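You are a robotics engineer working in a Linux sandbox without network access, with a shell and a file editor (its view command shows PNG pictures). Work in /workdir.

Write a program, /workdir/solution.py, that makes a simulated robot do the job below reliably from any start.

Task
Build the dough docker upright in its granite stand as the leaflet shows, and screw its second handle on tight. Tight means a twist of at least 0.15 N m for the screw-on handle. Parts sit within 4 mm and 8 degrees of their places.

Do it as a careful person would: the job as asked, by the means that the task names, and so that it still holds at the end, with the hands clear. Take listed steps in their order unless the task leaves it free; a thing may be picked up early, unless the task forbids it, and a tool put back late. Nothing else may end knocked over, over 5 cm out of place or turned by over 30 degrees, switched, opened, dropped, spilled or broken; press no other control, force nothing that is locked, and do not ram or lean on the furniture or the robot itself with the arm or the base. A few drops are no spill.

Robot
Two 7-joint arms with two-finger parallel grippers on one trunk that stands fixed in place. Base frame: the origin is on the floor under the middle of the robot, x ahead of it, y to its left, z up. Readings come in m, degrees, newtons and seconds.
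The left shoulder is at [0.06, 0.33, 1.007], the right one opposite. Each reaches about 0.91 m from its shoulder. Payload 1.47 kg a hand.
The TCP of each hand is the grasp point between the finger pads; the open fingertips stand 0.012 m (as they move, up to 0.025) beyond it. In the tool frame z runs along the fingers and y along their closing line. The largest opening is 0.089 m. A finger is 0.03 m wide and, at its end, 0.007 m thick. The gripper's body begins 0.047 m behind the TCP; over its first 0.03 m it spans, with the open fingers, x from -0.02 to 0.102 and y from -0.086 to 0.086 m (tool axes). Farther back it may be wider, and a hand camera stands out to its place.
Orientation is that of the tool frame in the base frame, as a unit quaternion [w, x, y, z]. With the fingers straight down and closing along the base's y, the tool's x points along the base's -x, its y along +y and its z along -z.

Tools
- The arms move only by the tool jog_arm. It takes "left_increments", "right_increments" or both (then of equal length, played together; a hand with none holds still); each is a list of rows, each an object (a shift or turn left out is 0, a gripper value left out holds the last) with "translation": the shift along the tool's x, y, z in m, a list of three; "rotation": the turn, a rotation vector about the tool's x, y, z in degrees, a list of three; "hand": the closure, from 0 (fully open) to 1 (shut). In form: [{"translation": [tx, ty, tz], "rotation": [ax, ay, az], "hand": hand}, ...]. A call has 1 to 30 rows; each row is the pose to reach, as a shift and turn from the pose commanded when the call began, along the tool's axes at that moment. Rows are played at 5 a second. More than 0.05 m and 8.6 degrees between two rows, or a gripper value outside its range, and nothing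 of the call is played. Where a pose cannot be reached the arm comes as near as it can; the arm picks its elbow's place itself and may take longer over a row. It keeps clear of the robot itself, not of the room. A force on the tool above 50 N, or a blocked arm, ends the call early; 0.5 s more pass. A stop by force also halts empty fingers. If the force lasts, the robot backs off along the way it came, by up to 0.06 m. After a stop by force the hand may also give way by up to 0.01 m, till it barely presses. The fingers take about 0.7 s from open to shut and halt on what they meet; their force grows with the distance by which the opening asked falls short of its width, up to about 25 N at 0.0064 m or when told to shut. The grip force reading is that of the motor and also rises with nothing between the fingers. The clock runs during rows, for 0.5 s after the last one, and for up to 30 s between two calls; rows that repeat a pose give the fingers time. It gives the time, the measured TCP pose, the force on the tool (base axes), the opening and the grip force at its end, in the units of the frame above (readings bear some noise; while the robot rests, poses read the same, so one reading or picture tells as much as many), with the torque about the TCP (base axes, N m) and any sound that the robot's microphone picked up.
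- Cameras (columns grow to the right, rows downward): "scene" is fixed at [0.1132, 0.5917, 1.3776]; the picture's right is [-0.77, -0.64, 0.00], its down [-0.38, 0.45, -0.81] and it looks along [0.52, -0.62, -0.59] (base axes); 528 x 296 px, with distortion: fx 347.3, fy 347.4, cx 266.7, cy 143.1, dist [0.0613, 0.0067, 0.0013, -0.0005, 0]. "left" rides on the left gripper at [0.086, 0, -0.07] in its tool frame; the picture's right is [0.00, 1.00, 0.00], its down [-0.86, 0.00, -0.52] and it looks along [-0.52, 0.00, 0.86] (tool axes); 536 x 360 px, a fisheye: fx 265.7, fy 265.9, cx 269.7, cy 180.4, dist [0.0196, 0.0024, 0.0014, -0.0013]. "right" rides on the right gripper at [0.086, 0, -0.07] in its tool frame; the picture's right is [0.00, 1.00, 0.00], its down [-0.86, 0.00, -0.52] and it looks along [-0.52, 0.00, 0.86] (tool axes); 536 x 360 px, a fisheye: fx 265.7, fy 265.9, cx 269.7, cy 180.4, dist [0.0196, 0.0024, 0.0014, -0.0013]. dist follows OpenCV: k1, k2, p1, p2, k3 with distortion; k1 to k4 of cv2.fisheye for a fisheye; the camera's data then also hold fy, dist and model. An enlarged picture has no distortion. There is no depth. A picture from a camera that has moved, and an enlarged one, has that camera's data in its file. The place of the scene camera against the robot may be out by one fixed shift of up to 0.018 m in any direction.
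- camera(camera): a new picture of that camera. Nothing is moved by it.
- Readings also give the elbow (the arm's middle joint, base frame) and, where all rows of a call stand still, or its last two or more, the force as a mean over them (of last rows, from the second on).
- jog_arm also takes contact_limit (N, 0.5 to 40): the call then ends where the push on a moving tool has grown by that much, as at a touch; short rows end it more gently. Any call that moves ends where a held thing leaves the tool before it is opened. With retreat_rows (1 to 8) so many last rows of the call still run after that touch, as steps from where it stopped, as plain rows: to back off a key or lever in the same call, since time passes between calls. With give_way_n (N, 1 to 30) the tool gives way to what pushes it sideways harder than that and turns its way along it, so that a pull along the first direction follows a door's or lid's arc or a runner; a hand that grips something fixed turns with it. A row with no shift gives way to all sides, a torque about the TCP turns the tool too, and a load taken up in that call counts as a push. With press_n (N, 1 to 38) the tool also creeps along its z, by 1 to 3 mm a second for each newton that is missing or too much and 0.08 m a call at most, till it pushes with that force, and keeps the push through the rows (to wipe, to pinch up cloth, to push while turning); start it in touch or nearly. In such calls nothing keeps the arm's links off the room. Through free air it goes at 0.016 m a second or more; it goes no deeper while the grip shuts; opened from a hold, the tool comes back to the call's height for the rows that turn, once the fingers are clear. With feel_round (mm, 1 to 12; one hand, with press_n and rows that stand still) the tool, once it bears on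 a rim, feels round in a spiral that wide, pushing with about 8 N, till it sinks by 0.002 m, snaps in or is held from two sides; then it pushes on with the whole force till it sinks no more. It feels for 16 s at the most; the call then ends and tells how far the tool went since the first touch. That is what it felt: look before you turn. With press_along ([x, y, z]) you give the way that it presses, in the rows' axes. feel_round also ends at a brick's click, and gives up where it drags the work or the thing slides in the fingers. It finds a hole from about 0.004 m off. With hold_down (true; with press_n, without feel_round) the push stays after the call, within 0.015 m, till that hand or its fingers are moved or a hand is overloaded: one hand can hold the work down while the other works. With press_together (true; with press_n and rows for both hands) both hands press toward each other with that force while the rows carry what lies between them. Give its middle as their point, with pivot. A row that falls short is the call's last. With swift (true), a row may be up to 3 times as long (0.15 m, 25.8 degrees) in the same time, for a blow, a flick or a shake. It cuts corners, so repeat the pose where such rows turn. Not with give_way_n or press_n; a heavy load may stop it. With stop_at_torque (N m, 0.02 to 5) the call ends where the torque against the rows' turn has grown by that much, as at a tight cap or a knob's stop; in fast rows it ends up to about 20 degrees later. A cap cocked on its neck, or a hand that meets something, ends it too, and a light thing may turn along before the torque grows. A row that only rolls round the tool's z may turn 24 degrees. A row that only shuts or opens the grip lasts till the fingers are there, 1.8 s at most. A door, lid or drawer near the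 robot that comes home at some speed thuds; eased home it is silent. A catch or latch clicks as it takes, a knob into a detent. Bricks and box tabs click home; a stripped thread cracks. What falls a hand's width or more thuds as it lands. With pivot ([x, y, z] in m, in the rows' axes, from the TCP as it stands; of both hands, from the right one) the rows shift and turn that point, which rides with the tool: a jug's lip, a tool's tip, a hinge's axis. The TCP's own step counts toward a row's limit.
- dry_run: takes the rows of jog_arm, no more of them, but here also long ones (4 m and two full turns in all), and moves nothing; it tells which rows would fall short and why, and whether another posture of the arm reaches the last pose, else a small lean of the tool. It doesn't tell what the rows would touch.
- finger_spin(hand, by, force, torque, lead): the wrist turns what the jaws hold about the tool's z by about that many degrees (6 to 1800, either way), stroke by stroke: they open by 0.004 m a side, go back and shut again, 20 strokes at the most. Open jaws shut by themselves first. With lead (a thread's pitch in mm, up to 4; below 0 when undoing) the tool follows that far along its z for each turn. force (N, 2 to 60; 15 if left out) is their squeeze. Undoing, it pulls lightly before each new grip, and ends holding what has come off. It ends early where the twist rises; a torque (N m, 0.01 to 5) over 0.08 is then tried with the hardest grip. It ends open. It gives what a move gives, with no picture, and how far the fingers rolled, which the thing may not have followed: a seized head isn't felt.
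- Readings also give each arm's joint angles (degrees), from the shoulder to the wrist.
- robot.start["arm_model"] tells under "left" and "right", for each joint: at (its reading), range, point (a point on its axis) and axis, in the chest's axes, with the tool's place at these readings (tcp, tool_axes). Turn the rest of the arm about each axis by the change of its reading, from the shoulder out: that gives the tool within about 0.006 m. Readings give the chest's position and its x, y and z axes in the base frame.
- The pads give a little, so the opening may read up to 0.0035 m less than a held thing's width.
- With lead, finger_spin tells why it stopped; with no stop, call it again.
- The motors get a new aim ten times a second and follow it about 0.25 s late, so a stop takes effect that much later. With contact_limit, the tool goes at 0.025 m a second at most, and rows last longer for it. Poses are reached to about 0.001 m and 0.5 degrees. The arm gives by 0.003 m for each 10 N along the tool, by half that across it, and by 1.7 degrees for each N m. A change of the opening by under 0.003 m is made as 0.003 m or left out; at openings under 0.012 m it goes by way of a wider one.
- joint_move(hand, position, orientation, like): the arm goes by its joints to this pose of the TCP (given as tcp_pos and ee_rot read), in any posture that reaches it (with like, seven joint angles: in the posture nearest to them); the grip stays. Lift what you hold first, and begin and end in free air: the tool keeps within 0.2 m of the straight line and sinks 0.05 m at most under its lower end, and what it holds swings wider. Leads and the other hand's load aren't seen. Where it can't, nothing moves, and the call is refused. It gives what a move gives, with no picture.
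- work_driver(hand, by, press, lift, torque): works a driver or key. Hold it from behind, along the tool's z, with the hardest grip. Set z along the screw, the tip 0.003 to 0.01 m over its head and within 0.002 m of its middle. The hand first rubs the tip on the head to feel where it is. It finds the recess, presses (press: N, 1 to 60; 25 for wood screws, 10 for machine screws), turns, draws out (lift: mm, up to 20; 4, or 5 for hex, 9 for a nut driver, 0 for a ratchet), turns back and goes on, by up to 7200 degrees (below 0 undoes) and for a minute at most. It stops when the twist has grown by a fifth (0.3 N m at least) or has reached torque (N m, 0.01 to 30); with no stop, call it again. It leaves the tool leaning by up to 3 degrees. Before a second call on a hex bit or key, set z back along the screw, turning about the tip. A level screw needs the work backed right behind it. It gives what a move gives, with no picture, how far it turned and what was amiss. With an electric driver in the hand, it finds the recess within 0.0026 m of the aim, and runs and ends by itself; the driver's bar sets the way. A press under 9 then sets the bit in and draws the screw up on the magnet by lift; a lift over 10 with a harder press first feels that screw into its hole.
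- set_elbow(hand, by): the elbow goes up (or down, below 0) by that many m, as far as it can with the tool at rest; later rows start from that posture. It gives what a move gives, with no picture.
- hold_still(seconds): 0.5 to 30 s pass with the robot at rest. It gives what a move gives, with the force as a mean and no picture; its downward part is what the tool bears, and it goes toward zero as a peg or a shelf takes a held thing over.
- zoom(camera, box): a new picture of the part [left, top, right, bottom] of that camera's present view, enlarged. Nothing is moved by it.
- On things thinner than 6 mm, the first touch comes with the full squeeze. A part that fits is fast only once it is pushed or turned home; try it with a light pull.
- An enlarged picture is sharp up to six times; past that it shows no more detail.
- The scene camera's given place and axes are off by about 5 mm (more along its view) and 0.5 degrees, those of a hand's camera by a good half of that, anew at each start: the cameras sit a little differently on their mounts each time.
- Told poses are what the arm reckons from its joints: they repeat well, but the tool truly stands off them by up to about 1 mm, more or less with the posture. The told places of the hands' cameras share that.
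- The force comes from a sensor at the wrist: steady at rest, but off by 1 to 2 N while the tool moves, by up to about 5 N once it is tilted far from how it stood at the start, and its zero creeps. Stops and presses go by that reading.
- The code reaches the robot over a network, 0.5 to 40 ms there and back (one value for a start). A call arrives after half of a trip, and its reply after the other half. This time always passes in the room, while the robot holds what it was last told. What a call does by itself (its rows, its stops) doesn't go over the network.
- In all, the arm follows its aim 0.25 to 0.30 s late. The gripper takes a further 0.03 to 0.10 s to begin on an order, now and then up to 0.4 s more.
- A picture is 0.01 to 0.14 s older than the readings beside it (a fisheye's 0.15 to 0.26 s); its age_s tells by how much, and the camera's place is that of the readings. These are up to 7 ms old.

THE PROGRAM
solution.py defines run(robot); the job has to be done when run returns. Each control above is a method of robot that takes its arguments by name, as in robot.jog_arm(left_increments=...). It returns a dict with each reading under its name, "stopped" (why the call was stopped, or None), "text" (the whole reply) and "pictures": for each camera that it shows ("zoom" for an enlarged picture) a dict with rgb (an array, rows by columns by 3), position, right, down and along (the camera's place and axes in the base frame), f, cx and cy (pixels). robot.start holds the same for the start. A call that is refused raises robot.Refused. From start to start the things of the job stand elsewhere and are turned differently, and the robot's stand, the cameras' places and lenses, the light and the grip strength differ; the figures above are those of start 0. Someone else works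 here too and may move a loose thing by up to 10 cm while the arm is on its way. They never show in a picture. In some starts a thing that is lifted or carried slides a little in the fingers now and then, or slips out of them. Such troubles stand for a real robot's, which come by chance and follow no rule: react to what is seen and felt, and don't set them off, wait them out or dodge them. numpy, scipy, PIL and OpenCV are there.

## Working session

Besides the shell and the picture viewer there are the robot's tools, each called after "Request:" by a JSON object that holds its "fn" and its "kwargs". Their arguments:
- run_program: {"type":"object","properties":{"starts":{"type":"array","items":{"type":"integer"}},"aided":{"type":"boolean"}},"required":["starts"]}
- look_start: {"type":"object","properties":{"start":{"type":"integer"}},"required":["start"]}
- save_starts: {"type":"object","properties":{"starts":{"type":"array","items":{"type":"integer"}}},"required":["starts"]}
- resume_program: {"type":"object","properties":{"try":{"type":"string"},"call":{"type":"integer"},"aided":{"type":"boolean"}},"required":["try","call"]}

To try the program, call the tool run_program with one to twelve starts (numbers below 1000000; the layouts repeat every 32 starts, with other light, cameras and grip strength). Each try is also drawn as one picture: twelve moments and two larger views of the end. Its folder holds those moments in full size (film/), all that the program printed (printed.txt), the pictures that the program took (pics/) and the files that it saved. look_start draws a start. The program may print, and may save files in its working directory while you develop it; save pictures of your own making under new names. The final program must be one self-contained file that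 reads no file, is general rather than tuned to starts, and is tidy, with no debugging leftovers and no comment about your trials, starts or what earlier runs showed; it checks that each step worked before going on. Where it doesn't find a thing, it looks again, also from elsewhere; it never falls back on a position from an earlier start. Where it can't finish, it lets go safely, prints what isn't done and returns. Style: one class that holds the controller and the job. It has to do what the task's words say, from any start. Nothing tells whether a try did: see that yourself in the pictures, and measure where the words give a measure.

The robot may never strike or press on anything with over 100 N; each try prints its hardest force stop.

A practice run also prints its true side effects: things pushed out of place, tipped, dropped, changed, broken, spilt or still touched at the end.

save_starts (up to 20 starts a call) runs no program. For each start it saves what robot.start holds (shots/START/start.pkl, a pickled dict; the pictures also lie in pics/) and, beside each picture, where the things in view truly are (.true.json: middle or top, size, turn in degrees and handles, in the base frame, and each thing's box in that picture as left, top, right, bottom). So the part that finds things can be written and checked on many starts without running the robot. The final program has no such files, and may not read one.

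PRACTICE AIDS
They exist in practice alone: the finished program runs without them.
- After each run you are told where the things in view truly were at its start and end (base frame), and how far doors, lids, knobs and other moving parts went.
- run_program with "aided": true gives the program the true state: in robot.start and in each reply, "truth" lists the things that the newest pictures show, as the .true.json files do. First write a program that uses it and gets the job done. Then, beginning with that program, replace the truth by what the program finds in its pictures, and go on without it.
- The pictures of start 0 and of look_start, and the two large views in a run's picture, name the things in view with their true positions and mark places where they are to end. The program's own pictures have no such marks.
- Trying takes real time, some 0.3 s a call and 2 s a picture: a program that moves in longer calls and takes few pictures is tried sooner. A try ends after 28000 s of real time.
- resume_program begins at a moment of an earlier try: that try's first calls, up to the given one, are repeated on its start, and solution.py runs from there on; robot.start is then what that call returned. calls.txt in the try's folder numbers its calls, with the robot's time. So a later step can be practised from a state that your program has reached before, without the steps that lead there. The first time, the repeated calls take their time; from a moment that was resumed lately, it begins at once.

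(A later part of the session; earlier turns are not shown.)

```bash
cd /workdir && cat src/f_job.py
```

```text
# ------------------------------------------------------------------------------------------------ the job
SIDES = {"left": 1, "right": -1}
ORDER = [AXLE, *STACK, HANDLE]
PATIENCE = 30
NUDGES = np.array([(0, 0), (1.5, 0), (-1.5, 0), (0.8, 1.3), (-0.8, -1.3), (-0.8, 1.3), (0.8, -1.3)]) * MM
SNUG = 0.1
TIGHT = 0.34


class DockerBuilder:
    """The robot's controller and the job. One hand works at a time while the other waits out of the way.

    A step that goes wrong raises RuntimeError; the part's move is then begun anew from what the cameras show."""

    def __init__(self, robot):
        self.robot, self.state = robot, dict(robot.start)
        chest = frame(robot.start["chest position"])
        chest[:3, :3] = np.array(robot.start["chest axes"]).T
        self.arms = {hand: arm_of(robot.start["arm_model"][hand], chest) for hand in SIDES}
        self.mounts = dict.fromkeys(SIDES, CAMERA)
        self.hand = "right"
        self.aim = self.tool()
        self.room, self.stand, self.loose = [Record(shape=TABLE, pose=rise(TABLE_TOP))], None, []
        self.built, self.held, self.offered, self.outdated = [], None, None, True
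        self.tight, self.setbacks, self.chance = False, 0, np.random.default_rng(0)

    # ---- the robot's controls
    def call(self, control, **arguments):
        try:
            reply = getattr(self.robot, control)(**arguments)
        except self.robot.Refused as refusal:
            raise RuntimeError(f"{control} was refused: {refusal}") from refusal
        self.state.update(reply)
        return reply

    def reading(self, name):
        return np.array(self.state[f"{self.hand}_{name}"])

    def tool(self):
        pose = frame(self.reading("tcp_pos"))
        pose[:3, :3] = Rotation.from_quat(np.roll(self.reading("ee_rot"), -1)).as_matrix()
        return pose

    def rest(self):
        """Waits till the arm is still, and returns the upward force on the tool."""
        self.call("hold_still", seconds=0.5)
        return self.reading("mean force")[2]

    def arrived(self, stop, aim):
        """Notes where a move has left the commanded pose, and checks that the held part is still there."""
        self.aim = self.tool() if stop else aim
        if self.held and self.reading("grip_width") < self.held.grips.width - 0.007:
            self.held = None
            raise RuntimeError("it left the fingers")

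    def jog(self, *poses, step=0.03, turn=7.5, **options):
        """Goes through the poses in straight lines, and returns why it was stopped, if it was."""
        path = [row for a, b in zip((self.aim, *poses), poses) for row in line(a, b, step, turn)]
        for first in range(0, len(path), 30):
            rows = [relative(self.aim, pose) for pose in path[first:first + 30]]
            rows = [{"translation": row[:3, 3].tolist(), "rotation": turn_of(row).tolist()} for row in rows]
            stop = self.call("jog_arm", **{f"{self.hand}_increments": rows}, **options)["stopped"]
            self.arrived(stop or "press_n" in options, path[first + len(rows) - 1])
            if stop:
                return stop
        return None

    def go(self, *poses):
        """A straight move through free air."""
        if self.jog(*poses) or length(self.reading("tcp_pos") - poses[-1][:3, 3]) > 0.006:
            self.aim = self.tool()
            raise RuntimeError("the arm was held up")

    def feel(self, pose, force):
        """Goes toward a pose till something pushes back, and returns how far short it ended."""
        self.jog(pose, step=0.004, contact_limit=force)
        return length(self.reading("tcp_pos") - pose[:3, 3])

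    def fingers(self, opening):
        if abs(self.reading("grip_width") - opening) > 0.002:
            self.call("jog_arm", **{f"{self.hand}_increments": [{"hand": 1 - opening / FULL_OPENING}]})

    def grip(self, grips):
        self.fingers(0)
        if abs(self.reading("grip_width") - grips.width) > 0.004:
            self.fingers(grips.opening)
            raise RuntimeError("the fingers didn't close on it")

    def travel(self, pose, joints=None):
        """Goes to a pose by the joints, round the things that are known."""
        arm = self.arms[self.hand]
        joints = inverse(arm, pose[None])[0][0] if joints is None else joints
        way = route(arm, self.reading("joint angles"), joints, self.riding(), self.things())
        if way is None:
            raise RuntimeError("no free way for the arm")
        for posture, aim in zip(way, [*forward(arm, way)[0][:-1], pose]):
            orientation = np.roll(Rotation.from_matrix(aim[:3, :3]).as_quat(), 1)
            stop = self.call("joint_move", hand=self.hand, position=aim[:3, 3].tolist(),
                             orientation=orientation.tolist(), like=posture.tolist())["stopped"]
            self.arrived(stop, aim)
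            if stop:
                raise RuntimeError("the arm was held up")

    def park(self):
        pose = downward((0.46, 0.37 * SIDES[self.hand], 1.12), 0, 15)
        if length(self.reading("tcp_pos") - pose[:3, 3]) > 0.01:
            self.travel(pose)

    def use(self, hand):
        """Parks the working hand and takes up the given one."""
        if hand != self.hand:
            self.park()
            self.hand = hand
            self.aim = self.tool()

    # ---- what is where
    def things(self, but=None):
        if not self.stand:
            return self.room
        built = [Record(shape=part.shape, pose=self.stand.pose @ part.pose) for part in self.built]
        return [thing for thing in (*self.room, self.stand, *self.loose, *built) if thing is not but]

    def riding(self):
        """The hand and what it holds, as balls in the tool frame."""
        balls = hand_balls(self.reading("grip_width"))
        return np.vstack([balls, carried(self.held.pose, self.held.shape.balls)]) if self.held else balls

    def view(self, picture):
        tool = self.tool()
        return view_of(picture, tool @ self.mounts[self.hand], carried(tool, hand_balls(self.reading("grip_width"))))

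    def look(self, *things):
        """An enlarged picture of the things from the working hand, as a list of one view."""
        self.rest()
        lens = view_of(self.robot.start["pictures"][self.hand], self.tool() @ self.mounts[self.hand])
        pixels = project(lens, np.vstack([apply(thing.pose, thing.shape.balls[:, :3]) for thing in things]))
        size = np.array(lens.clear.shape[::-1])
        low, high = np.clip([pixels.min(0) - 25, pixels.max(0) + 25], 0, size)
        half = np.clip((high - low).max(), 100, size.min()) / 2
        centre = np.clip((low + high) / 2, half, size - half)
        box = np.r_[centre - half, centre + half].astype(int).tolist()
        return [self.view(self.call("zoom", camera=self.hand, box=box)["pictures"]["zoom"])]

    def calibrate(self):
        """Finds how the working hand's camera sits on its mount, from where it sees the open fingers."""
        self.fingers(FULL_OPENING)
        self.rest()
        views = [view_of(self.call("zoom", camera=self.hand, box=[left, 215, left + 80, 320])["pictures"]["zoom"],
                         CAMERA) for left in (120, 340)]
        seen = best_fit(views, FINGERS, [np.eye(4)], grid(*[np.arange(-10, 11) * MM] * 3), MM, FINGERS.slack)
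        if seen.support < CLEARLY_SEEN:
            raise RuntimeError(f"the {self.hand} camera doesn't show the fingers")
        self.mounts[self.hand] = relative(seen.pose, CAMERA)

    def overview(self):
        """Views of the working hand's half of the table, from other places after each setback."""
        side, views = SIDES[self.hand], []
        for x, y, yaw, tilt in ((0.52, 0.36, 0, 15), (0.68, 0.31, 0, 35), (0.6, 0.1, -25, 25)):
            wander = self.chance.uniform(-0.03, 0.03, 3) * [1, 1, 0] * (self.setbacks > 0)
            self.travel(downward(wander + (x, y * side, 1.05), yaw * side, tilt))
            self.rest()
            views.append(self.view(self.call("camera", camera=self.hand)["pictures"][self.hand]))
        return views

    def survey(self):
        """Finds the furnishings, the stand and the parts that are still loose."""
        views = []
        for hand in sorted(SIDES, key=lambda hand: hand != self.hand):
            self.use(hand)
            self.fingers(FULL_OPENING)
            views += self.overview()
        self.room, self.stand, self.loose = scene_in(views, ORDER[len(self.built):], self.setbacks // 3)
        self.outdated = False

    def go_near(self, part, unrest):
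        """Brings a camera near a part; the more unrest, the likelier from an unusual side."""
        balls = carried(part.pose, part.shape.balls)[:, :3]
        away = 0.085 + 0.5 * length(np.ptp(balls, axis=0))
        stands = grid(range(0, 360, 30), (0, 15, 50, 65), (away, away + 0.05, away + 0.1))
        tools = np.array([downward(balls.mean(0), yaw, tilt) @ frame((0.25 * far, 0, -far)) for yaw, tilt, far in stands])
        options = []
        for hand, arm in self.arms.items():
            costs, joints = efforts(arm, [(tools, hand_balls(FULL_OPENING), [*self.things(), part])])
            costs = self.dither(costs + 10 * stands[:, 2] + np.abs(stands[:, 1] - 15) / 100, unrest)
            costs += 4 * length(balls.mean(0) - arm.points[0])
            options.append((costs.min(), hand, tools[costs.argmin()], joints[0, costs.argmin()]))
        cost, hand, pose, joints = min(options, key=lambda option: option[0])
        if not np.isfinite(cost):
            raise RuntimeError("no camera gets near it")
        self.use(hand)
        self.fingers(FULL_OPENING)
        self.travel(pose, joints)

    # ---- planning
    def dither(self, costs, unrest):
        """Costs with some chance added, so that a move that failed isn't tried over and over."""
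        return costs + self.chance.uniform(0, min(0.4 * unrest, 2), len(costs))

    def seat_height(self):
        """How high over the stand's foot the next part belongs."""
        return SOCKET_FLOOR + (FLANGE_TOP + RING_HEIGHT * (len(self.built) - 1) if self.built else 0)

    def goals(self, shape):
        """Where a part may go next: its place on the docker, else a free spot from which to take it anew."""
        spins = np.array([spin(turn) for turn in range(0, 360, {AXLE.name: 90, WHEEL.name: 30}.get(shape.name, 15))])
        if shape is AXLE:
            ends, mouth = [SOCKET_FLOOR], STAND_HEIGHT
        elif shape is HANDLE:
            ends, mouth = [AXLE_TIP], AXLE_TIP
        else:
            ends = [max(AXLE_TIP - depth, self.seat_height() + 0.003) for depth in (0.06, 0.045, 0.035, 0.025)]
            mouth = AXLE_TIP
        poses = np.concatenate([self.stand.pose @ rise(end) @ spins for end in ends])
        falls = poses[:, 2, 3] - poses[:, 2, 3].min()
        yield Record(final=True, poses=poses, costs=20 * falls, over=TABLE_TOP + mouth + HOVER)
        spots, costs = free_spots(self.things(), self.stand)
        for stance in stances(shape):
            poses = np.array([frame(spot, (0, 0, turn)) @ stance for spot in spots for turn in range(0, 360, 30)])
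            yield Record(final=False, poses=poses, costs=np.repeat(costs, 12), over=BOARD_TOP + 0.05)

    def plan_pick(self, part, grips):
        """The hand and the grip of a kind that bring a part nearest to its place, or None."""
        things, picks = self.things(but=part), []
        for hand, arm in self.arms.items():
            costs, joints = efforts(arm, picking(part, grips, things))
            costs = self.dither(costs + grips.costs, self.setbacks) + 0.3 * (hand != self.hand)
            picks += [(costs[i], hand, i, joints[0, i]) for i in np.flatnonzero(np.isfinite(costs))]
        for goal in self.goals(part.shape):
            best, tried = Record(cost=np.inf), set()
            for cost, hand, i, joints in sorted(picks, key=lambda pick: pick[0]):
                if cost < best.cost and (hand, grips.families[i]) not in tried:
                    tried.add((hand, grips.families[i]))
                    held = Record(shape=part.shape, grips=grips, pose=np.linalg.inv(grips.holds[i]), tries=0)
                    cost += plan_placing(self.arms[hand], held, goal, things).cost
                    if cost < best.cost:
                        best = Record(cost=cost, hand=hand, grip=grips.poses[i], joints=joints, held=held)
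            if np.isfinite(best.cost):
                return best
        return None

    def plan_delivery(self):
        for goal in self.goals(self.held.shape):
            if goal.final and (self.outdated or self.held.tries >= len(NUDGES)):
                continue
            plan = plan_placing(self.arms[self.hand], self.held, goal, self.things())
            if np.isfinite(plan.cost):
                return plan
        raise RuntimeError("there is nowhere to put it")

    # ---- fetching a part
    def see(self, part, poses, reach):
        """Looks for a loose part near where it should be, and notes where it is."""
        views = self.look(part)
        step = max(0.0015, reach / 8)
        seen = settled(views, best_fit(views, part.shape, poses, around(reach, step), step, part.shape.slack))
        if seen.support < CLEARLY_SEEN:
            raise RuntimeError("it isn't where it was seen")
        part.pose = seen.pose

    def choose(self, shape):
        """The first loose part of a shape that a hand can take after a close look, and the plan for that."""
        parts = [part for part in self.loose if part.shape is shape]
        if not parts:
            raise RuntimeError("it is nowhere to be seen")
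        for part in np.roll(parts, -(self.setbacks // 2)):
            self.go_near(part, self.setbacks)
            rests = [shifted(rest, middle_of(part) * [1, 1, 0]) for rest in shape.rests if shape in STACK]
            self.see(part, [part.pose, *rests], 0.016)
            for grips in GRIPS[shape.name]:
                plan = self.plan_pick(part, grips)
                if plan:
                    return part, plan
        raise RuntimeError("no hand can take it where it lies")

    def fetch(self, shape):
        if self.outdated:
            self.survey()
        part, plan = self.choose(shape)
        self.use(plan.hand)
        self.fingers(FULL_OPENING)
        self.travel(backed(part.pose @ plan.grip), plan.joints)
        self.see(part, [part.pose], 0.008)
        grasp = part.pose @ plan.grip
        self.fingers(plan.held.grips.opening)
        self.go(backed(grasp, APPROACH / 2))
        if self.feel(grasp, 5) > 0.003:
            raise RuntimeError("the fingers met something on the way to it")
        self.grip(plan.held.grips)
        self.held, self.loose = plan.held, [other for other in self.loose if other is not part]
        self.held.pose[:3, 3] += relative(self.tool(), grasp)[:3, 3] * [1, 0, 1]
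        self.go(lifted(self.aim))

    # ---- delivering it
    def carrying(self):
        return Record(shape=self.held.shape, pose=self.tool() @ self.held.pose)

    def sight(self, *marks):
        """Measures how the part sits in the fingers and, by a mark on the docker, where that stands."""
        views = self.look(self.carrying(), *marks)
        part = in_fingers(views, self.carrying(), self.tool())
        self.held.pose = relative(self.tool(), part.pose)
        for mark in marks:
            seen = level_fit(views, mark, 0.01)
            if min(seen.support, part.support) < CLEARLY_SEEN:
                self.outdated = self.held.tries > 1
                raise RuntimeError("it can't be lined up with its place")
            yaw = heading((seen if mark is self.stand else self.stand).pose[:3, 0])
            self.stand.pose = frame((*seen.pose[:2, 3], TABLE_TOP), (0, 0, yaw))

    def hover(self, place, height):
        """Brings the held part over a place, and returns the tool's pose with the part down there."""
        down = place @ np.linalg.inv(self.held.pose)
        self.go(shifted(down, UP * height))
        return down

    def release(self):
        opening, self.held = self.held.grips.opening, None
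        self.fingers(opening)
        self.go(backed(self.aim))

    def deliver(self):
        """Brings the held part to the docker, or else puts it down to be taken anew."""
        shape, plan = self.held.shape, self.plan_delivery()
        nudge = NUDGES[self.held.tries % len(NUDGES)]
        self.held.tries += 1
        self.offered = None
        self.travel(plan.lookout, plan.joints)
        if not plan.final:
            self.sight()
            self.feel(shifted(self.hover(plan.place, plan.descent), -0.003 * UP), 2.5)
            self.loose.insert(0, self.carrying())
            self.release()
            return
        place = relative(self.stand.pose, plan.place)
        self.sight([thing for thing in self.things()[::-1] if thing.shape in (STAND, AXLE, WHEEL)][0]
                   if self.built else self.stand)
        ahead = level_ahead(self.aim)
        place = shifted(self.stand.pose @ place, nudge[0] * ahead + nudge[1] * np.cross(UP, ahead))
        if shape is HANDLE:
            self.screw_on(self.hover(place, plan.descent))
        else:
            self.offered = Record(shape=shape, pose=rise(self.seat_height()))
            self.slide_on(self.hover(place, plan.descent))

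    def slide_on(self, down):
        """Lowers the axle into its socket or a ring onto the axle, and lets go once it is well in."""
        mouth, spare = (AXLE_TIP, 0) if self.built else (STAND_HEIGHT, 0.004)
        self.feel(shifted(down, -spare * UP), 4)
        if self.carrying().pose[2, 3] > TABLE_TOP + mouth - 0.008:
            raise RuntimeError("it didn't go in")
        self.release()

    def confirm(self):
        """Checks that the part last offered to the docker sits in its place, looking from elsewhere if need be."""
        part = Record(shape=self.offered.shape, pose=self.stand.pose @ self.offered.pose)
        for again in range(3):
            if again:
                self.go_near(part, again - 1)
            if level_fit(self.look(part), part, 0.004).support > CLEARLY_SEEN:
                self.built.append(self.offered)
                self.offered = None
                return
        self.offered = None
        raise RuntimeError("it isn't in its place")

    # ---- the screw-on handle
    def screwed(self, pose, degrees):
        """A pose turned clockwise about the docker's axis, and sunk as the thread would sink it."""
        axis = self.stand.pose[:3, 3]
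        return frame(axis - UP * THREAD_PITCH * degrees / 360, (0, 0, -degrees)) @ shifted(pose, -axis)

    def stroke(self, home, end, **options):
        """Turns the hand about the docker's axis to so many degrees past a pose; tells whether it got there."""
        start = self.turned(home, self.aim)
        turns = np.linspace(start, end, int(abs(end - start) / 7.5) + 2)[1:]
        return not self.jog(*[self.screwed(home, turn) for turn in turns], turn=8.5, **options)

    @staticmethod
    def turned(home, pose):
        return -turn_of(pose @ np.linalg.inv(home))[2]

    def twist(self):
        """The torque on the hand about the docker's axis."""
        lever = self.reading("tcp_pos") - self.stand.pose[:3, 3]
        return self.reading("torque")[2] + np.cross(lever, self.reading("wrist_force"))[2]

    def start_thread(self, down):
        """Sets the handle on the stud and turns it under pressure; a light pull tells whether the thread took."""
        weight = self.rest()
        self.feel(shifted(down, -0.008 * UP), 3)
        home = self.aim
        self.stroke(home, STROKE, press_n=5, press_along=(-UP @ home[:3, :3]).tolist())
        # A press leaves the commanded pose some way under the tool, so the rise is measured.
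        for _ in range(6):
            self.jog(shifted(self.aim, 0.003 * UP))
            self.aim = self.tool()
            if self.aim[2, 3] > home[2, 3] + 0.002:
                break
        if self.rest() > weight - 2:
            raise RuntimeError("the thread didn't take")
        self.jog(self.screwed(home, STROKE))
        return home

    def turn_down(self, home, bearing):
        """One stroke: fast while the handle runs free, in small steps once it bears. Returns the last twist."""
        idle, twist, steps = self.twist(), 0, 3 * bearing
        self.grip(GRIPS[HANDLE.name][0])
        for _ in range(STROKE):
            if not steps and twist < SNUG:
                steps = 0 if self.stroke(home, STROKE, stop_at_torque=SNUG + 0.02) else 3
            else:
                self.stroke(home, self.turned(home, self.aim) + 4)
                steps = max(steps - 1, 0)
            twist = self.twist() - idle
            if twist > TIGHT or self.turned(home, self.aim) > STROKE - 1:
                break
        return twist

    def screw_on(self, down):
        """Starts the handle and screws it down stroke by stroke. It is let go only once the thread holds it."""
        home = self.start_thread(down)
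        grip, self.held, twist = self.held.pose, None, 0
        self.offered = Record(shape=HANDLE, pose=rise(self.seat_height()))
        for strokes in range(1, 2 * FULL_TURNS * 360 // STROKE):
            self.fingers(0.05)
            home = shifted(home, -UP * THREAD_PITCH * STROKE / 360)
            self.stroke(home, self.turned(home, self.aim) - STROKE)
            twist = self.turn_down(home, twist > SNUG)
            if twist > TIGHT:
                break
        self.offered.pose = self.offered.pose @ spin(heading(relative(self.stand.pose, self.tool() @ grip)[:3, 0]))
        self.tight = twist > TIGHT and strokes * STROKE > (FULL_TURNS - 2) * 360
        self.fingers(0.05)
        self.go(backed(self.aim))

    # ---- the whole
    def recover(self):
        """Gets the hand clear after a setback."""
        self.outdated = self.outdated or not self.held
        self.jog(shifted(self.aim, LIFT * UP) if self.held else backed(self.aim))

    def persist(self, task, step):
        """Repeats a step till it tells that the task is done, and gets clear after each setback."""
        self.setbacks, stuck = 0, False
        for _ in range(PATIENCE):
            try:
                if stuck:
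                    stuck = False
                    self.recover()
                if step():
                    return
            except RuntimeError as setback:
                print(f"{task}: {setback}")
                self.setbacks, stuck = self.setbacks + 1, True
        raise RuntimeError(f"gave up on the {task}")

    def get_ready(self):
        for hand in SIDES:
            self.hand = hand
            self.aim = self.tool()
            self.go(shifted(self.aim, UP * max(1.1 - self.aim[2, 3], 0)))
            self.park()
            self.calibrate()
        return True

    def advance(self):
        """Takes the next step with the part that is due, and tells whether that is now on the docker."""
        count = len(self.built)
        if self.held:
            self.deliver()
        elif self.offered:
            self.confirm()
        else:
            self.fetch(ORDER[count])
        return len(self.built) > count

    def withdraw(self):
        """Puts down what is still held, and parks the hand."""
        self.outdated = True
        if self.held and self.setbacks < 3:
            self.deliver()
        elif self.held:
            self.feel(shifted(self.aim, UP * (TABLE_TOP - self.aim[2, 3])), 3)
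            self.release()
        self.park()
        return True

    def build(self):
        try:
            self.persist("cameras", self.get_ready)
            for shape in ORDER:
                self.persist(shape.name, self.advance)
        except RuntimeError as failure:
            missing = ", ".join(shape.name for shape in ORDER[len(self.built):])
            print(f"Not done ({failure}). Still to go on: {missing}.")
        if not self.tight:
            print("Not done: the screw-on handle isn't screwed down tight.")
        with suppress(RuntimeError):
            self.persist("withdrawal", self.withdraw)


def run(robot):
    DockerBuilder(robot).build()
```

```bash
cd /workdir && cat src/a_geometry.py src/b_shapes.py
```

```text
"""Builds the dough docker in its granite stand and screws the second handle on.

The hand cameras find each part by laying a model's edges on the pictures. Every move of a part is planned
as a whole, from grasp to release, against the arm's reach and the things around it, and is checked afterwards.
Lengths are in metres, angles in degrees, and poses are 4 x 4 matrices in the base frame."""
from contextlib import suppress
from types import SimpleNamespace as Record

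import cv2
import numpy as np
from scipy.sparse.csgraph import dijkstra
from scipy.spatial.transform import Rotation

MM = 0.001
UP = np.array([0.0, 0.0, 1.0])


# ------------------------------------------------------------------------------------------------ geometry
def length(vectors):
    return np.sqrt(np.sum(np.square(vectors), axis=-1))


def unit(vectors):
    return vectors / (length(vectors)[..., None] + 1e-12)


def angle(a, b):
    return np.degrees(np.arccos(np.clip(np.sum(unit(a) * unit(b), axis=-1), -1, 1)))


def heading(direction):
    return np.degrees(np.arctan2(direction[1], direction[0]))


def grid(*axes):
    return np.stack(np.meshgrid(*axes, indexing="ij"), -1).reshape(-1, len(axes)).astype(float)


def frame(place=(0, 0, 0), turn=(0, 0, 0)):
    """A pose from a place and a rotation vector."""
    pose = np.eye(4)
    pose[:3, :3] = cv2.Rodrigues(np.radians(np.asarray(turn, float)))[0]
    pose[:3, 3] = place
    return pose


def turn_of(pose):
    return Rotation.from_matrix(pose[..., :3, :3]).as_rotvec(degrees=True)


def spin(degrees):
    return frame(turn=(0, 0, degrees))


def pitch(degrees):
    return frame(turn=(0, degrees, 0))


def rise(height):
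    return frame((0, 0, height))


def shifted(pose, by):
    """A pose, or each of a stack of poses, shifted along the base's axes."""
    pose = pose.copy()
    pose[..., :3, 3] += by
    return pose


def relative(pose, other):
    """The other pose as seen from the first."""
    return np.linalg.inv(pose) @ other


def line(start, end, step, turn_step):
    """Poses from just after the start to the end, at most a step and a turn apart."""
    change = relative(start, end)
    shift, turn = change[:3, 3], turn_of(change)
    count = int(max(length(shift) / step, length(turn) / turn_step)) + 1
    return [start @ frame(shift * share, turn * share) for share in np.arange(1, count + 1) / count]


def apply(pose, points):
    """Points carried by a pose, or by each of a stack of poses."""
    place = pose[..., None, :3, 3] if pose.ndim > 2 else pose[:3, 3]
    return points @ np.swapaxes(pose[..., :3, :3], -1, -2) + place


def downward(place, yaw, tilt):
    """A tool pose with the camera's side toward the yaw and the fingers tilted that way from straight down."""
    return frame(place, (0, 0, yaw)) @ frame(turn=(180, 0, 0)) @ pitch(tilt)


def polyline(corners, step):
    """Points along a line through the corners, and its direction at each: rows of six."""
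    rows = []
    for a, b in zip(np.array(corners[:-1], float), np.array(corners[1:], float)):
        count = max(1, round(length(b - a) / step))
        rows += [np.r_[a + (b - a) * (i + 0.5) / count, unit(b - a)] for i in range(count)]
    return np.array(rows)


def circle(radius, z, count=24):
    a = np.arange(count) * 2 * np.pi / count
    return np.stack([radius * np.cos(a), radius * np.sin(a), 0 * a + z, -np.sin(a), np.cos(a), 0 * a], 1)


def rectangle(half_x, half_y, z, count=32):
    corners = [(x * half_x, y * half_y, z) for x, y in ((1, 1), (-1, 1), (-1, -1), (1, -1), (1, 1))]
    return polyline(corners, 4 * (half_x + half_y) / count)


def moved(pose, rows):
    """Rows of point and direction, carried by a pose."""
    return np.c_[apply(pose, rows[:, :3]), rows[:, 3:] @ pose[:3, :3].T]


def distance_outside(solids, points):
    """The signed distance of points from a stack of prisms: discs, and blocks with sharp or rounded edges."""
    nearest = np.inf
    for bottom, top, half_x, half_y, corner in solids:
        rounding = corner * (corner < half_x)
        x, y = np.abs(points[..., 0]) - half_x + corner, np.abs(points[..., 1]) - half_y + corner
        side = np.hypot(np.maximum(x, 0), np.maximum(y, 0)) + np.minimum(np.maximum(x, y), 0) - corner + rounding
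        end = np.maximum(bottom - points[..., 2], points[..., 2] - top) + rounding
        outside = np.hypot(np.maximum(side, 0), np.maximum(end, 0))
        nearest = np.minimum(nearest, outside + np.minimum(np.maximum(side, end), 0) - rounding)
    return nearest


def carried(poses, balls):
    """Balls (rows of middle and radius) carried by each of a stack of poses."""
    middles = apply(poses, balls[:, :3])
    return np.concatenate([middles, np.broadcast_to(balls[:, 3:], middles.shape[:-1] + (1,))], -1)


def clearance(things, balls):
    """For each set of balls: the least gap to any of the things, less the berth that is kept from it."""
    least = np.full(balls.shape[:-2], np.inf)
    for thing in things:
        gaps = distance_outside(thing.shape.solids, apply(np.linalg.inv(thing.pose), balls[..., :3])) - balls[..., 3]
        least = np.minimum(least, gaps.min(-1) - thing.shape.berth)
    return least


# ------------------------------------------------------------------------------------------------ the things
TABLE_TOP = 0.74
BOARD_TOP = 0.748
RING_HEIGHT = 0.009
STAND_HEIGHT = 0.042
SOCKET_FLOOR = 0.008
FLANGE_TOP = 0.0745
AXLE_LENGTH = 0.2105
AXLE_TIP = SOCKET_FLOOR + AXLE_LENGTH
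THREAD_PITCH = 0.00125
FULL_TURNS = 6
TUMBLING = (0.005, 0.005, 0.003, 10, 10, 10)
SLIDING = (0.01, 0.01, 0.001, 0.3, 0.3, 5)
LEVEL = (0.005, 0.005, 0.0001, 0.03, 0.03, 8)


def disc(bottom, top, radius):
    return bottom, top, radius, radius, radius


def block(bottom, top, half_x, half_y, corner=0.0):
    return bottom, top, half_x, half_y, corner


def curved_edges(bottom, top, half_x, half_y, corner):
    """A prism's upright edges and, on a block with rounded corners, its level ones too.

    Rows: a point on the edge's core, its direction, the way out of the prism, and the radius."""
    core_x, core_y, rounded = half_x - corner, half_y - corner, 0 < corner < half_x
    low, high = bottom + corner * rounded, top - corner * rounded
    rows = []
    for x, y in grid((-1, 1), (-1, 1)):
        step = max(0.003, (high - low) / 24)
        lines = [([(x * core_x, y * core_y, low), (x * core_x, y * core_y, high)], (x, y, 0))]
        if rounded:
            z = high if y > 0 else low
            lines += [([(x * core_x, -core_y, z), (x * core_x, core_y, z)], (x, 0, y)),
                      ([(-core_x, x * core_y, z), (core_x, x * core_y, z)], (0, x, y))]
        rows += [np.r_[row, unit(np.array(out)), corner] for ends, out in lines for row in polyline(ends, step)]
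    return np.array(rows)


def shape_of(name, solids, marks=(), rests=(), **traits):
    """A rigid thing: prisms stacked along its z axis, and the edges by which a camera finds it.

    Rests are the ways it may lie with its middle over the origin; the first few (plain) do to spot it at the
    search step. Slack is how far a fit may stray from a rest, tint is the range of its redness, and berth is
    the gap that the robot keeps from it."""
    shape = Record(name=name, solids=solids, middle=np.array([0, 0, (solids[0][0] + solids[0][1]) / 2]), plain=None,
                   step=0.004, slack=TUMBLING, tint=(-9, 9), berth=0.001, outlined=True)
    vars(shape).update(traits)
    rims, curves, balls = [], [np.zeros((0, 10))], []
    for solid in solids:
        bottom, top, half_x, half_y, corner = solid
        count, inset = int(np.clip(half_x / 0.0004, 12, 48)), 0.15 * MM
        ends = [circle(half_x - inset, z, count) if corner == half_x else
                rectangle(half_x - inset, half_y - inset, z, count) for z in (bottom + inset, top - inset)]
        rims += [] if 0 < corner < half_x else ends
        curves.append(curved_edges(*solid))
        radius = min(half_x, (top - bottom) / 2)
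        balls += [(0, 0, z, radius) for z in np.linspace(bottom + radius, top - radius, 1 + int((top - bottom) / 0.012))]
        balls += list(np.vstack(ends)[::3, :4] * [1, 1, 1, 0])
    shape.edges = np.vstack([*marks, *(rims if shape.outlined else [])])
    shape.curves = np.vstack(curves if shape.outlined else curves[:1])
    shape.balls = np.array(balls)
    shape.rests = [rest @ frame(-shape.middle) for rest in rests]
    return shape


def postures(height, leans, headings, spins=(0,)):
    """Poses over the origin whose z axis leans by each of the leans toward each of the headings."""
    return [frame((0, 0, height), (0, 0, heading)) @ pitch(lean) @ spin(turn)
            for lean in leans for heading in headings for turn in spins]


def ring_shape(name, radius, marks, spins, **traits):
    rests = postures(BOARD_TOP + 0.0045, [0], [0], spins) + postures(TABLE_TOP + 0.0045, [0], [0], spins)
    rests += postures(BOARD_TOP + 0.0025, [22], range(0, 360, 45), spins)
    return shape_of(name, [disc(0, RING_HEIGHT, radius)], marks, rests, plain=len(spins), **traits)


def spiked_outline():
    tooth = polyline([(0.0209, -0.0024, 0.0085), (0.0279, -0.0011, 0.008), (0.0279, 0.0011, 0.008),
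                      (0.0209, 0.0024, 0.0085)], 0.003)
    web = circle(0.0209, 0.0087, 36)[1:3]
    return np.vstack([moved(spin(a), np.vstack([tooth, web])) for a in range(0, 360, 30)])


def lying(height):
    return postures(height + 0.014, [90], range(0, 360, 10))


WHEEL = ring_shape("spiked wheel", 0.028, [spiked_outline(), circle(0.0055, 0.0087)], (0, 10, 20), outlined=False,
                   tint=(-9, 0.12))
SPACER = ring_shape("red spacer", 0.015, [circle(0.0058, 0.0087)], (0,), tint=(0.2, 9), step=0.003)
COLLAR = ring_shape("steel collar", 0.016, [circle(0.0060, 0.0088)], (0,), tint=(-9, 0.12), step=0.003)
HANDLE = shape_of("screw-on handle", [block(0.012, 0.070, 0.013, 0.013, 0.003), disc(0, 0.012, 0.014)],
                  rests=lying(BOARD_TOP - 0.004) + postures(BOARD_TOP + 0.037, [0], range(0, 90, 15))
                  + postures(BOARD_TOP + 0.025, [180], range(0, 90, 15)), tint=(0.09, 0.4), berth=0.002)
AXLE = shape_of("axle", [block(0, 0.068, 0.013, 0.013, 0.003), disc(0.068, FLANGE_TOP, 0.016),
                         disc(FLANGE_TOP, 0.201, 0.005), disc(0.201, AXLE_LENGTH, 0.0036)],
                rests=lying(BOARD_TOP - 0.004) + postures(BOARD_TOP + 0.030, [0], range(0, 90, 15))
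                + postures(BOARD_TOP + 0.028, [30, 45, 60], range(-135, -40, 10)), tint=(0.09, 0.4), berth=0.003)
STAND = shape_of("granite stand", [block(0, STAND_HEIGHT, 0.06, 0.06)], [rectangle(0.0154, 0.0154, STAND_HEIGHT)],
                 postures(TABLE_TOP + 0.021, [0], range(0, 90, 6)), step=0.008, slack=LEVEL, berth=0.003)
HOLDER = shape_of("wooden holder", [block(0, 0.028, 0.027, 0.027)], [rectangle(0.0145, 0.0145, 0.028)],
                  postures(BOARD_TOP + 0.014, [0], range(0, 90, 15)), slack=SLIDING, berth=0.003)
BOARD = shape_of("board", [block(-0.008, 0, 0.16, 0.13)], [rectangle(0.16, 0.13, 0, 80)],
                 postures(BOARD_TOP - 0.004, [0], [0]), step=0.008, slack=SLIDING, outlined=False)
LEAFLET = shape_of("leaflet", [block(0, 0.3, 0.002, 0.21)],
                   [moved(frame((-0.002, -0.125, 0.046)) @ pitch(90), rectangle(0.034, 0.034, 0, 48)),
                    moved(frame((-0.002, 0, 0.149)) @ pitch(90), rectangle(0.149, 0.21, 0, 48))],
                   postures(TABLE_TOP + 0.134, [30], range(-15, 16, 3)), step=0.008, slack=SLIDING, berth=0.004,
                   outlined=False)
WALL = shape_of("wall", [block(0, 2, 2, 0.5)], [polyline([(-0.2, 0.5, 0), (0.2, 0.5, 0)], 0.005)], berth=0.012,
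                outlined=False)
TABLE = shape_of("table", [block(-0.1, 0, 2, 2)])
FINGERS = shape_of("open fingers", [disc(-0.001, 0.001, 0.001)], outlined=False, slack=[0.003] * 3 + [0.3] * 3, marks=[
    polyline(np.array(line) * [MM, side * MM, MM], 0.7 * MM) for side in (-1, 1) for line in (
        [(-14.7, 44.4, -24), (-14.7, 44.4, 6)], [(-10, 44.4, 10.65), (11, 44.4, 10.65)],
        [(16.7, 50.8, -1.6), (16.7, 50.8, 8.4)], [(15.1, 47.4, 10.4), (15.1, 50.4, 10.4)],
        [(15.5, 52.7, -19.6), (15.5, 52.7, -7.6)])])

STACK = [WHEEL, SPACER] * 6 + [WHEEL, COLLAR]
```

```bash
cd /workdir && cat src/c_vision.py
```

```text
# ------------------------------------------------------------------------------------------------ seeing
FAINTLY_SEEN = 0.3
CLEARLY_SEEN = 0.42


def view_of(picture, pose, hiding=()):
    """A picture with its camera at a pose; what the hiding balls cover is left out."""
    view = Record(rgb=picture["rgb"].astype(np.float32), pose=pose, maps={},
                  clear=np.zeros(picture["rgb"].shape[:2], np.float32),
                  focal=np.float32([picture["f"], picture.get("fy", picture["f"])]),
                  centre=np.float32([picture["cx"], picture["cy"]]) - 0.5,
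                  dist=picture["dist"] if picture.get("model") == "fisheye" else None)
    view.clear[4:-4, 4:-4] = 1
    for ball in hiding:
        if angle(ball[:3] - pose[:3, 3], pose[:3, 2]) < 60:
            outline = project(view, ball[:3] + circle(ball[3] + 2 * MM, 0)[:, :3] @ pose[:3, :3].T)
            cv2.fillConvexPoly(view.clear, outline.astype(np.int32), 0)
    return view


def project(view, points, shifts=None):
    """The pixels of points in the base frame; with shifts, those of the points at each of the shifts."""
    x, y, z = np.moveaxis((points - view.pose[:3, 3]) @ view.pose[:3, :3], -1, 0)
    if shifts is not None:
        x, y, z = np.float32([x, y, z])[:, None] + np.float32(shifts @ view.pose[:3, :3]).T[..., None]
    if view.dist is None:
        stretch = 1 / np.maximum(z, 1e-3)
    else:
        off_axis = np.sqrt(x * x + y * y) + 1e-9
        a, (k1, k2, k3, k4) = np.arctan2(off_axis, z), view.dist
        aa = a * a
        stretch = a * (1 + aa * (k1 + aa * (k2 + aa * (k3 + aa * k4)))) / off_axis
    return np.stack([x * stretch * view.focal[0] + view.centre[0], y * stretch * view.focal[1] + view.centre[1]], -1)


def sample(image, pixels):
    """An image's values at any array of pixels; zero outside it."""
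    flat = pixels.reshape(-1, 2).astype(np.float32)
    padded = np.concatenate([flat, np.zeros((512 - len(flat) % 512, 2), np.float32)]).reshape(-1, 512, 2)
    values = cv2.remap(image, padded, None, cv2.INTER_LINEAR)
    return values.reshape(-1, *image.shape[2:])[:len(flat)].reshape(pixels.shape[:-1] + image.shape[2:])


def contrast(view, pixels, normals, blur=1):
    """How much more the colour changes across the given directions than along them, and what is in sight."""
    if blur not in view.maps:
        smooth = cv2.GaussianBlur(view.rgb, (0, 0), blur)
        gx, gy = (cv2.Sobel(smooth, cv2.CV_32F, d, 1 - d) * (blur / 8) for d in (1, 0))
        view.maps[blur] = np.dstack([(gx * gx - gy * gy).sum(2), 2 * (gx * gy).sum(2), 1 + 0 * gx[..., 0]])
        view.maps[blur] *= view.clear[..., None]
    slope = sample(view.maps[blur], pixels)
    nx, ny = normals[..., 0], normals[..., 1]
    return np.sqrt(np.maximum(slope[..., 0] * (nx * nx - ny * ny) + slope[..., 1] * 2 * nx * ny, 0)), slope[..., 2]


def redness(view, points, shifts):
    """How far the colour at the points leans from grey or pale wood to brown or red, and what is in sight."""
    if "redness" not in view.maps:
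        tint = np.log(cv2.GaussianBlur(view.rgb, (0, 0), 1) + 8) @ np.float32([1, -1.5, 0.5])
        view.maps["redness"] = np.dstack([tint * view.clear, view.clear])
    return sample(view.maps["redness"], project(view, points, shifts))


def visible_edges(shape, eye, most):
    """At most so many of the edges of a shape that an eye (in the shape's frame) sees."""
    core, along, out, radius = np.split(shape.curves, [3, 6, 9], axis=1)
    across = unit(np.cross(along, eye - core))
    facing = np.sum(across * out, axis=1, keepdims=True)
    grazed = np.c_[core + radius * np.sign(facing) * across, along][np.abs(facing[:, 0]) > 0.707]
    rows = np.vstack([shape.edges, grazed])
    rows = rows[np.linspace(0, len(rows) - 1, min(most, len(rows))).astype(int)]
    if shape.outlined:
        steps = np.array([1.5, 3, 6, 10, 15, 21, 28, 38, 50, 65, 85])[:, None, None] * MM
        rows = rows[distance_outside(shape.solids, rows[:, :3] + unit(eye - rows[:, :3]) * steps).min(0) > -0.35 * MM]
    return rows


def drawn_edges(view, shape, pose, most=400):
    """A shape's visible edges in a view: own-frame points, pixels, normals, and pixels a metre."""
    rows = visible_edges(shape, (view.pose[:3, 3] - pose[:3, 3]) @ pose[:3, :3], most)
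    points = apply(pose, np.array([rows[:, :3], rows[:, :3] + rows[:, 3:] * 1e-4]))
    pixels, further = project(view, points)
    scale = view.focal[0] / length(points[0] - view.pose[:3, 3]).mean()
    return rows[:, :3], pixels, unit(further - pixels)[:, ::-1] * [-1, 1], scale


def nearest_edges(view, pixels, normals, reach):
    """For each pixel: how far along its normal the likeliest edge lies, and how distinct that is."""
    steps = np.arange(-np.ceil(reach), np.ceil(reach) + 1)
    found = contrast(view, pixels[:, None] + normals[:, None] * steps[:, None], normals[:, None])[0]
    before, here, after = found[:, :-2], found[:, 1:-1], found[:, 2:]
    worth = here / (here + 6) * ((here >= before) & (here > after)) * np.exp(-(steps[1:-1] / reach) ** 2)
    best = (np.arange(len(pixels)), worth.argmax(1))
    fraction = 0.5 * (after - before)[best] / np.maximum((2 * here - before - after)[best], 1e-6)
    return steps[1:-1][best[1]] + np.clip(fraction, -0.5, 0.5), (here / (here + 3) * (worth > 0))[best]


def nudged(pose, middle, change):
    """The pose shifted and turned about the shape's middle, in base axes."""
    about = apply(pose, middle)
    return frame(about + change[:3], change[3:]) @ shifted(pose, -about)


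def fit(views, shape, start, slack, reach):
    """Lay a shape's edges on those in the views; slack is the spread allowed to its three shifts and three turns.

    Returns the thing with its pose, and the share of its edges that were found as its support."""
    change, slack, support = np.zeros(6), np.array(slack, float), 0.0
    probes = np.diag([1e-4] * 3 + [0.1] * 3)
    for shrink in (1, 0.8, 0.6, 0.45, 0.3, 0.2, 0.1, 0):
        pose = nudged(start, shape.middle, change)
        varied = np.array([nudged(start, shape.middle, change + p) for p in probes])
        rows, marks = [], []
        for view in views:
            points, pixels, normals, scale = drawn_edges(view, shape, pose)
            seen = sample(view.clear, pixels) > 0.5
            if seen.mean() < 0.25:
                continue
            points, pixels, normals = points[seen], pixels[seen], normals[seen]
            width, noise = max(2.5, 0.7 * MM * scale, reach * shrink * scale), max(0.7, 0.2 * MM * scale)
            offset, distinct = nearest_edges(view, pixels, normals, width)
            moves = ((project(view, apply(varied, points)) - pixels) * normals).sum(-1).T / probes.diagonal()
            rows.append(np.c_[moves / noise, offset / noise, distinct, 0 * offset + 0.4 * width / noise])
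            marks.append(distinct * np.exp(-0.5 * (offset / (1.5 * noise)) ** 2))
        if not rows:
            return Record(shape=shape, pose=start, support=0.0)
        rows, step = np.vstack(rows), np.zeros(6)
        moves, (offset, distinct, spread) = rows[:, :6], rows[:, 6:].T
        for _ in range(3):
            weight = 0.3 * distinct ** 2 / (1 + ((offset - moves @ step) / spread) ** 2) ** 2
            step = np.linalg.solve(moves.T * weight @ moves + np.diag(slack ** -2),
                                   moves.T * weight @ offset - change / slack ** 2)
        change, support = change + step, float(np.concatenate(marks).mean())
    return Record(shape=shape, pose=nudged(start, shape.middle, change), support=support)


def match(views, shape, pose, shifts, step):
    """How well a shape's edges match the views at each of the shifts, which lie a step apart."""
    marks, counts = np.zeros(len(shifts)), np.full(len(shifts), 15.0)
    for view in views:
        points, _, normals, scale = drawn_edges(view, shape, pose, 71)
        pixels = project(view, apply(pose, points), shifts)
        found, seen = contrast(view, pixels, np.float32(normals), int(np.clip(round(0.5 * step * scale), 1, 8)))
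        marks += (found / (found + 8)).sum(1)
        counts += seen.sum(1)
    return marks / counts


def best_fit(views, shape, poses, shifts, step, slack, tries=3):
    """The best fit that starts from one of the poses at one of the shifts."""
    marks = np.array([match(views, shape, pose, shifts, step) for pose in poses])
    starts = [shifted(poses[i], shifts[marks[i].argmax()]) for i in np.argsort(-marks.max(1))[:tries]]
    return max((fit(views, shape, start, slack, 1.5 * step) for start in starts), key=lambda thing: thing.support)


def around(reach, step):
    """Level shifts up to the reach."""
    return grid(*[np.linspace(-reach, reach, 2 * round(reach / step) + 1)] * 2, [0])


def middle_of(thing):
    return apply(thing.pose, thing.shape.middle)


def has_tint(views, shape, middles):
    """Whether the colour round each of the middles could be that of the shape."""
    tint, seen = sum(redness(view, circle(0.009, 0.003, 6)[:, :3], middles) for view in views).T
    tint = tint / np.maximum(seen, 0.5)
    return np.sum((tint > shape.tint[0]) & (tint < shape.tint[1]), axis=0) >= 4


def best_views(views, place, count=3):
    """The views that show a place largest and unhidden."""
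    def worth(view):
        way = place - view.pose[:3, 3]
        seen = sample(view.clear, project(view, place + around(0.02, 0.02))).mean()
        return seen * (unit(way) @ view.pose[:3, 2]) / length(way)
    return sorted(views, key=worth)[-count:]


def likely_places(views, shape, places, count):
    """Those of the places where a shape matches best, well apart from each other."""
    rests = shape.rests[:shape.plain]
    places = places[has_tint(views, shape, places + apply(rests[0], shape.middle))]
    tiles = np.floor(places[:, :2] / (30 * shape.step)) @ [1000, 1]
    marks = np.zeros(len(places))
    for tile in np.unique(tiles):
        inside = tiles == tile
        centre = places[inside].mean(0)
        near = best_views(views, centre + UP * TABLE_TOP)
        marks[inside] = np.max([match(near, shape, shifted(rest, centre), places[inside] - centre, shape.step)
                                for rest in rests], axis=0)
    found = []
    while len(found) < count and marks.any():
        found.append(places[marks.argmax()])
        marks[length(places - found[-1]) < 7 * shape.step] = 0
    return found


def find(views, shape, low, high, count, others=()):
    """Up to count things of a shape between two corners of the table, the surest first, apart from the others."""
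    places = grid(np.arange(low[0], high[0], shape.step), np.arange(low[1], high[1], shape.step), [0])
    places = places[clearance(others, np.c_[places + UP * (BOARD_TOP + 0.008), np.zeros(len(places))][:, None]) > 0]
    fits = [best_fit(best_views(views, place + UP * TABLE_TOP), shape, [shifted(rest, place) for rest in shape.rests],
                     around(2 * shape.step, shape.step), shape.step, shape.slack)
            for place in likely_places(views, shape, places, count + 3)]
    found, apart = [], 1.6 * shape.solids[0][2]
    for thing in sorted(fits, key=lambda thing: -thing.support):
        if thing.support > FAINTLY_SEEN and all(length(middle_of(thing) - middle_of(f)) > apart for f in found):
            found.append(thing)
    return found[:count]


def settled(views, thing):
    """A part fitted anew as resting on the table or a board, and level where it nearly is."""
    shape, pose, sway = thing.shape, thing.pose, 3
    if angle(pose[:3, 2], UP) < 7:
        pose, sway = frame(middle_of(thing), (0, 0, heading(pose[:3, 0]))) @ frame(-shape.middle), 0.01
    balls = carried(pose, shape.balls)
    gap = min((balls[:, 2] - balls[:, 3]).min() - np.array([TABLE_TOP, BOARD_TOP]), key=abs)
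    if abs(gap) > 0.005:
        return thing
    sight = middle_of(thing) - views[-1].pose[:3, 3]
    return fit(views, shape, shifted(pose, -gap * sight / sight[2]), (0.003, 0.003, 1e-5, sway, sway, 3), 0.001)


def level_fit(views, thing, reach):
    """The stand, or a part on it, fitted anew at its height and within a reach of its place."""
    poses = [thing.pose @ spin(turn) for turn in ((0, 10, 20) if thing.shape is WHEEL else (0,))]
    return best_fit(views, thing.shape, poses, around(reach, MM), MM, LEVEL)


def in_fingers(views, part, tool):
    """A held part fitted anew, as it may have slid or swung between the pads."""
    poses = [tool @ pitch(swing) @ relative(tool, part.pose) for swing in (0, -8, 8, -16, 16)]
    shifts = grid(np.arange(-6, 7) * MM, [0], np.arange(-6, 7) * MM) @ tool[:3, :3].T
    unmoved = fit(views, part.shape, part.pose, (0.002, 0.002, 0.001, 2, 2, 4), 0.002)
    slid = best_fit(views, part.shape, poses, shifts, MM, (0.002, 0.002, 0.002, 4, 4, 4))
    return slid if slid.support > unmoved.support + 0.08 else unmoved


def scene_in(views, wanted, spare):
    """The furnishings, the stand and the wanted parts; of each kind, spare less sure finds are taken too."""
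    def one(shape, low, high):
        found = find(views, shape, low, high, 1)
        if not found:
            raise RuntimeError(f"the {shape.name} isn't to be seen")
        return found[0]

    stand = one(STAND, (0.4, -0.35), (0.9, 0.35))
    y = stand.pose[1, 3]
    boards = [one(BOARD, (0.4, y + low), (0.85, y + high)) for low, high in ((-0.5, -0.12), (0.12, 0.5))]
    near, right = boards[0].pose[:2, 3] - (0.16, 0.13)
    wall = best_fit(views, WALL, [frame((near + 0.2, right - 0.5, TABLE_TOP))],
                    grid([0], np.arange(-0.26, -0.07, 0.003), [0]), 0.003, (*LEVEL[:5], 0.1))
    low, high = (near - 0.03, wall.pose[1, 3] + 0.505), (near + 0.55, boards[1].pose[1, 3] + 0.3)
    standing = [wall, one(LEAFLET, (near + 0.3, y - 0.3), (near + 0.65, y + 0.3)),
                *find(views, HOLDER, (near, right), (near + 0.32, right + 0.26), 1)]
    parts = []
    for shape in (SPACER, AXLE, HANDLE, WHEEL, COLLAR):
        count = sum(other is shape for other in wanted)
        parts += find(views, shape, low, high, count + spare, [*standing, stand, *parts]) if count else []
    return [Record(shape=TABLE, pose=rise(TABLE_TOP)), *boards, *standing], stand, parts
```

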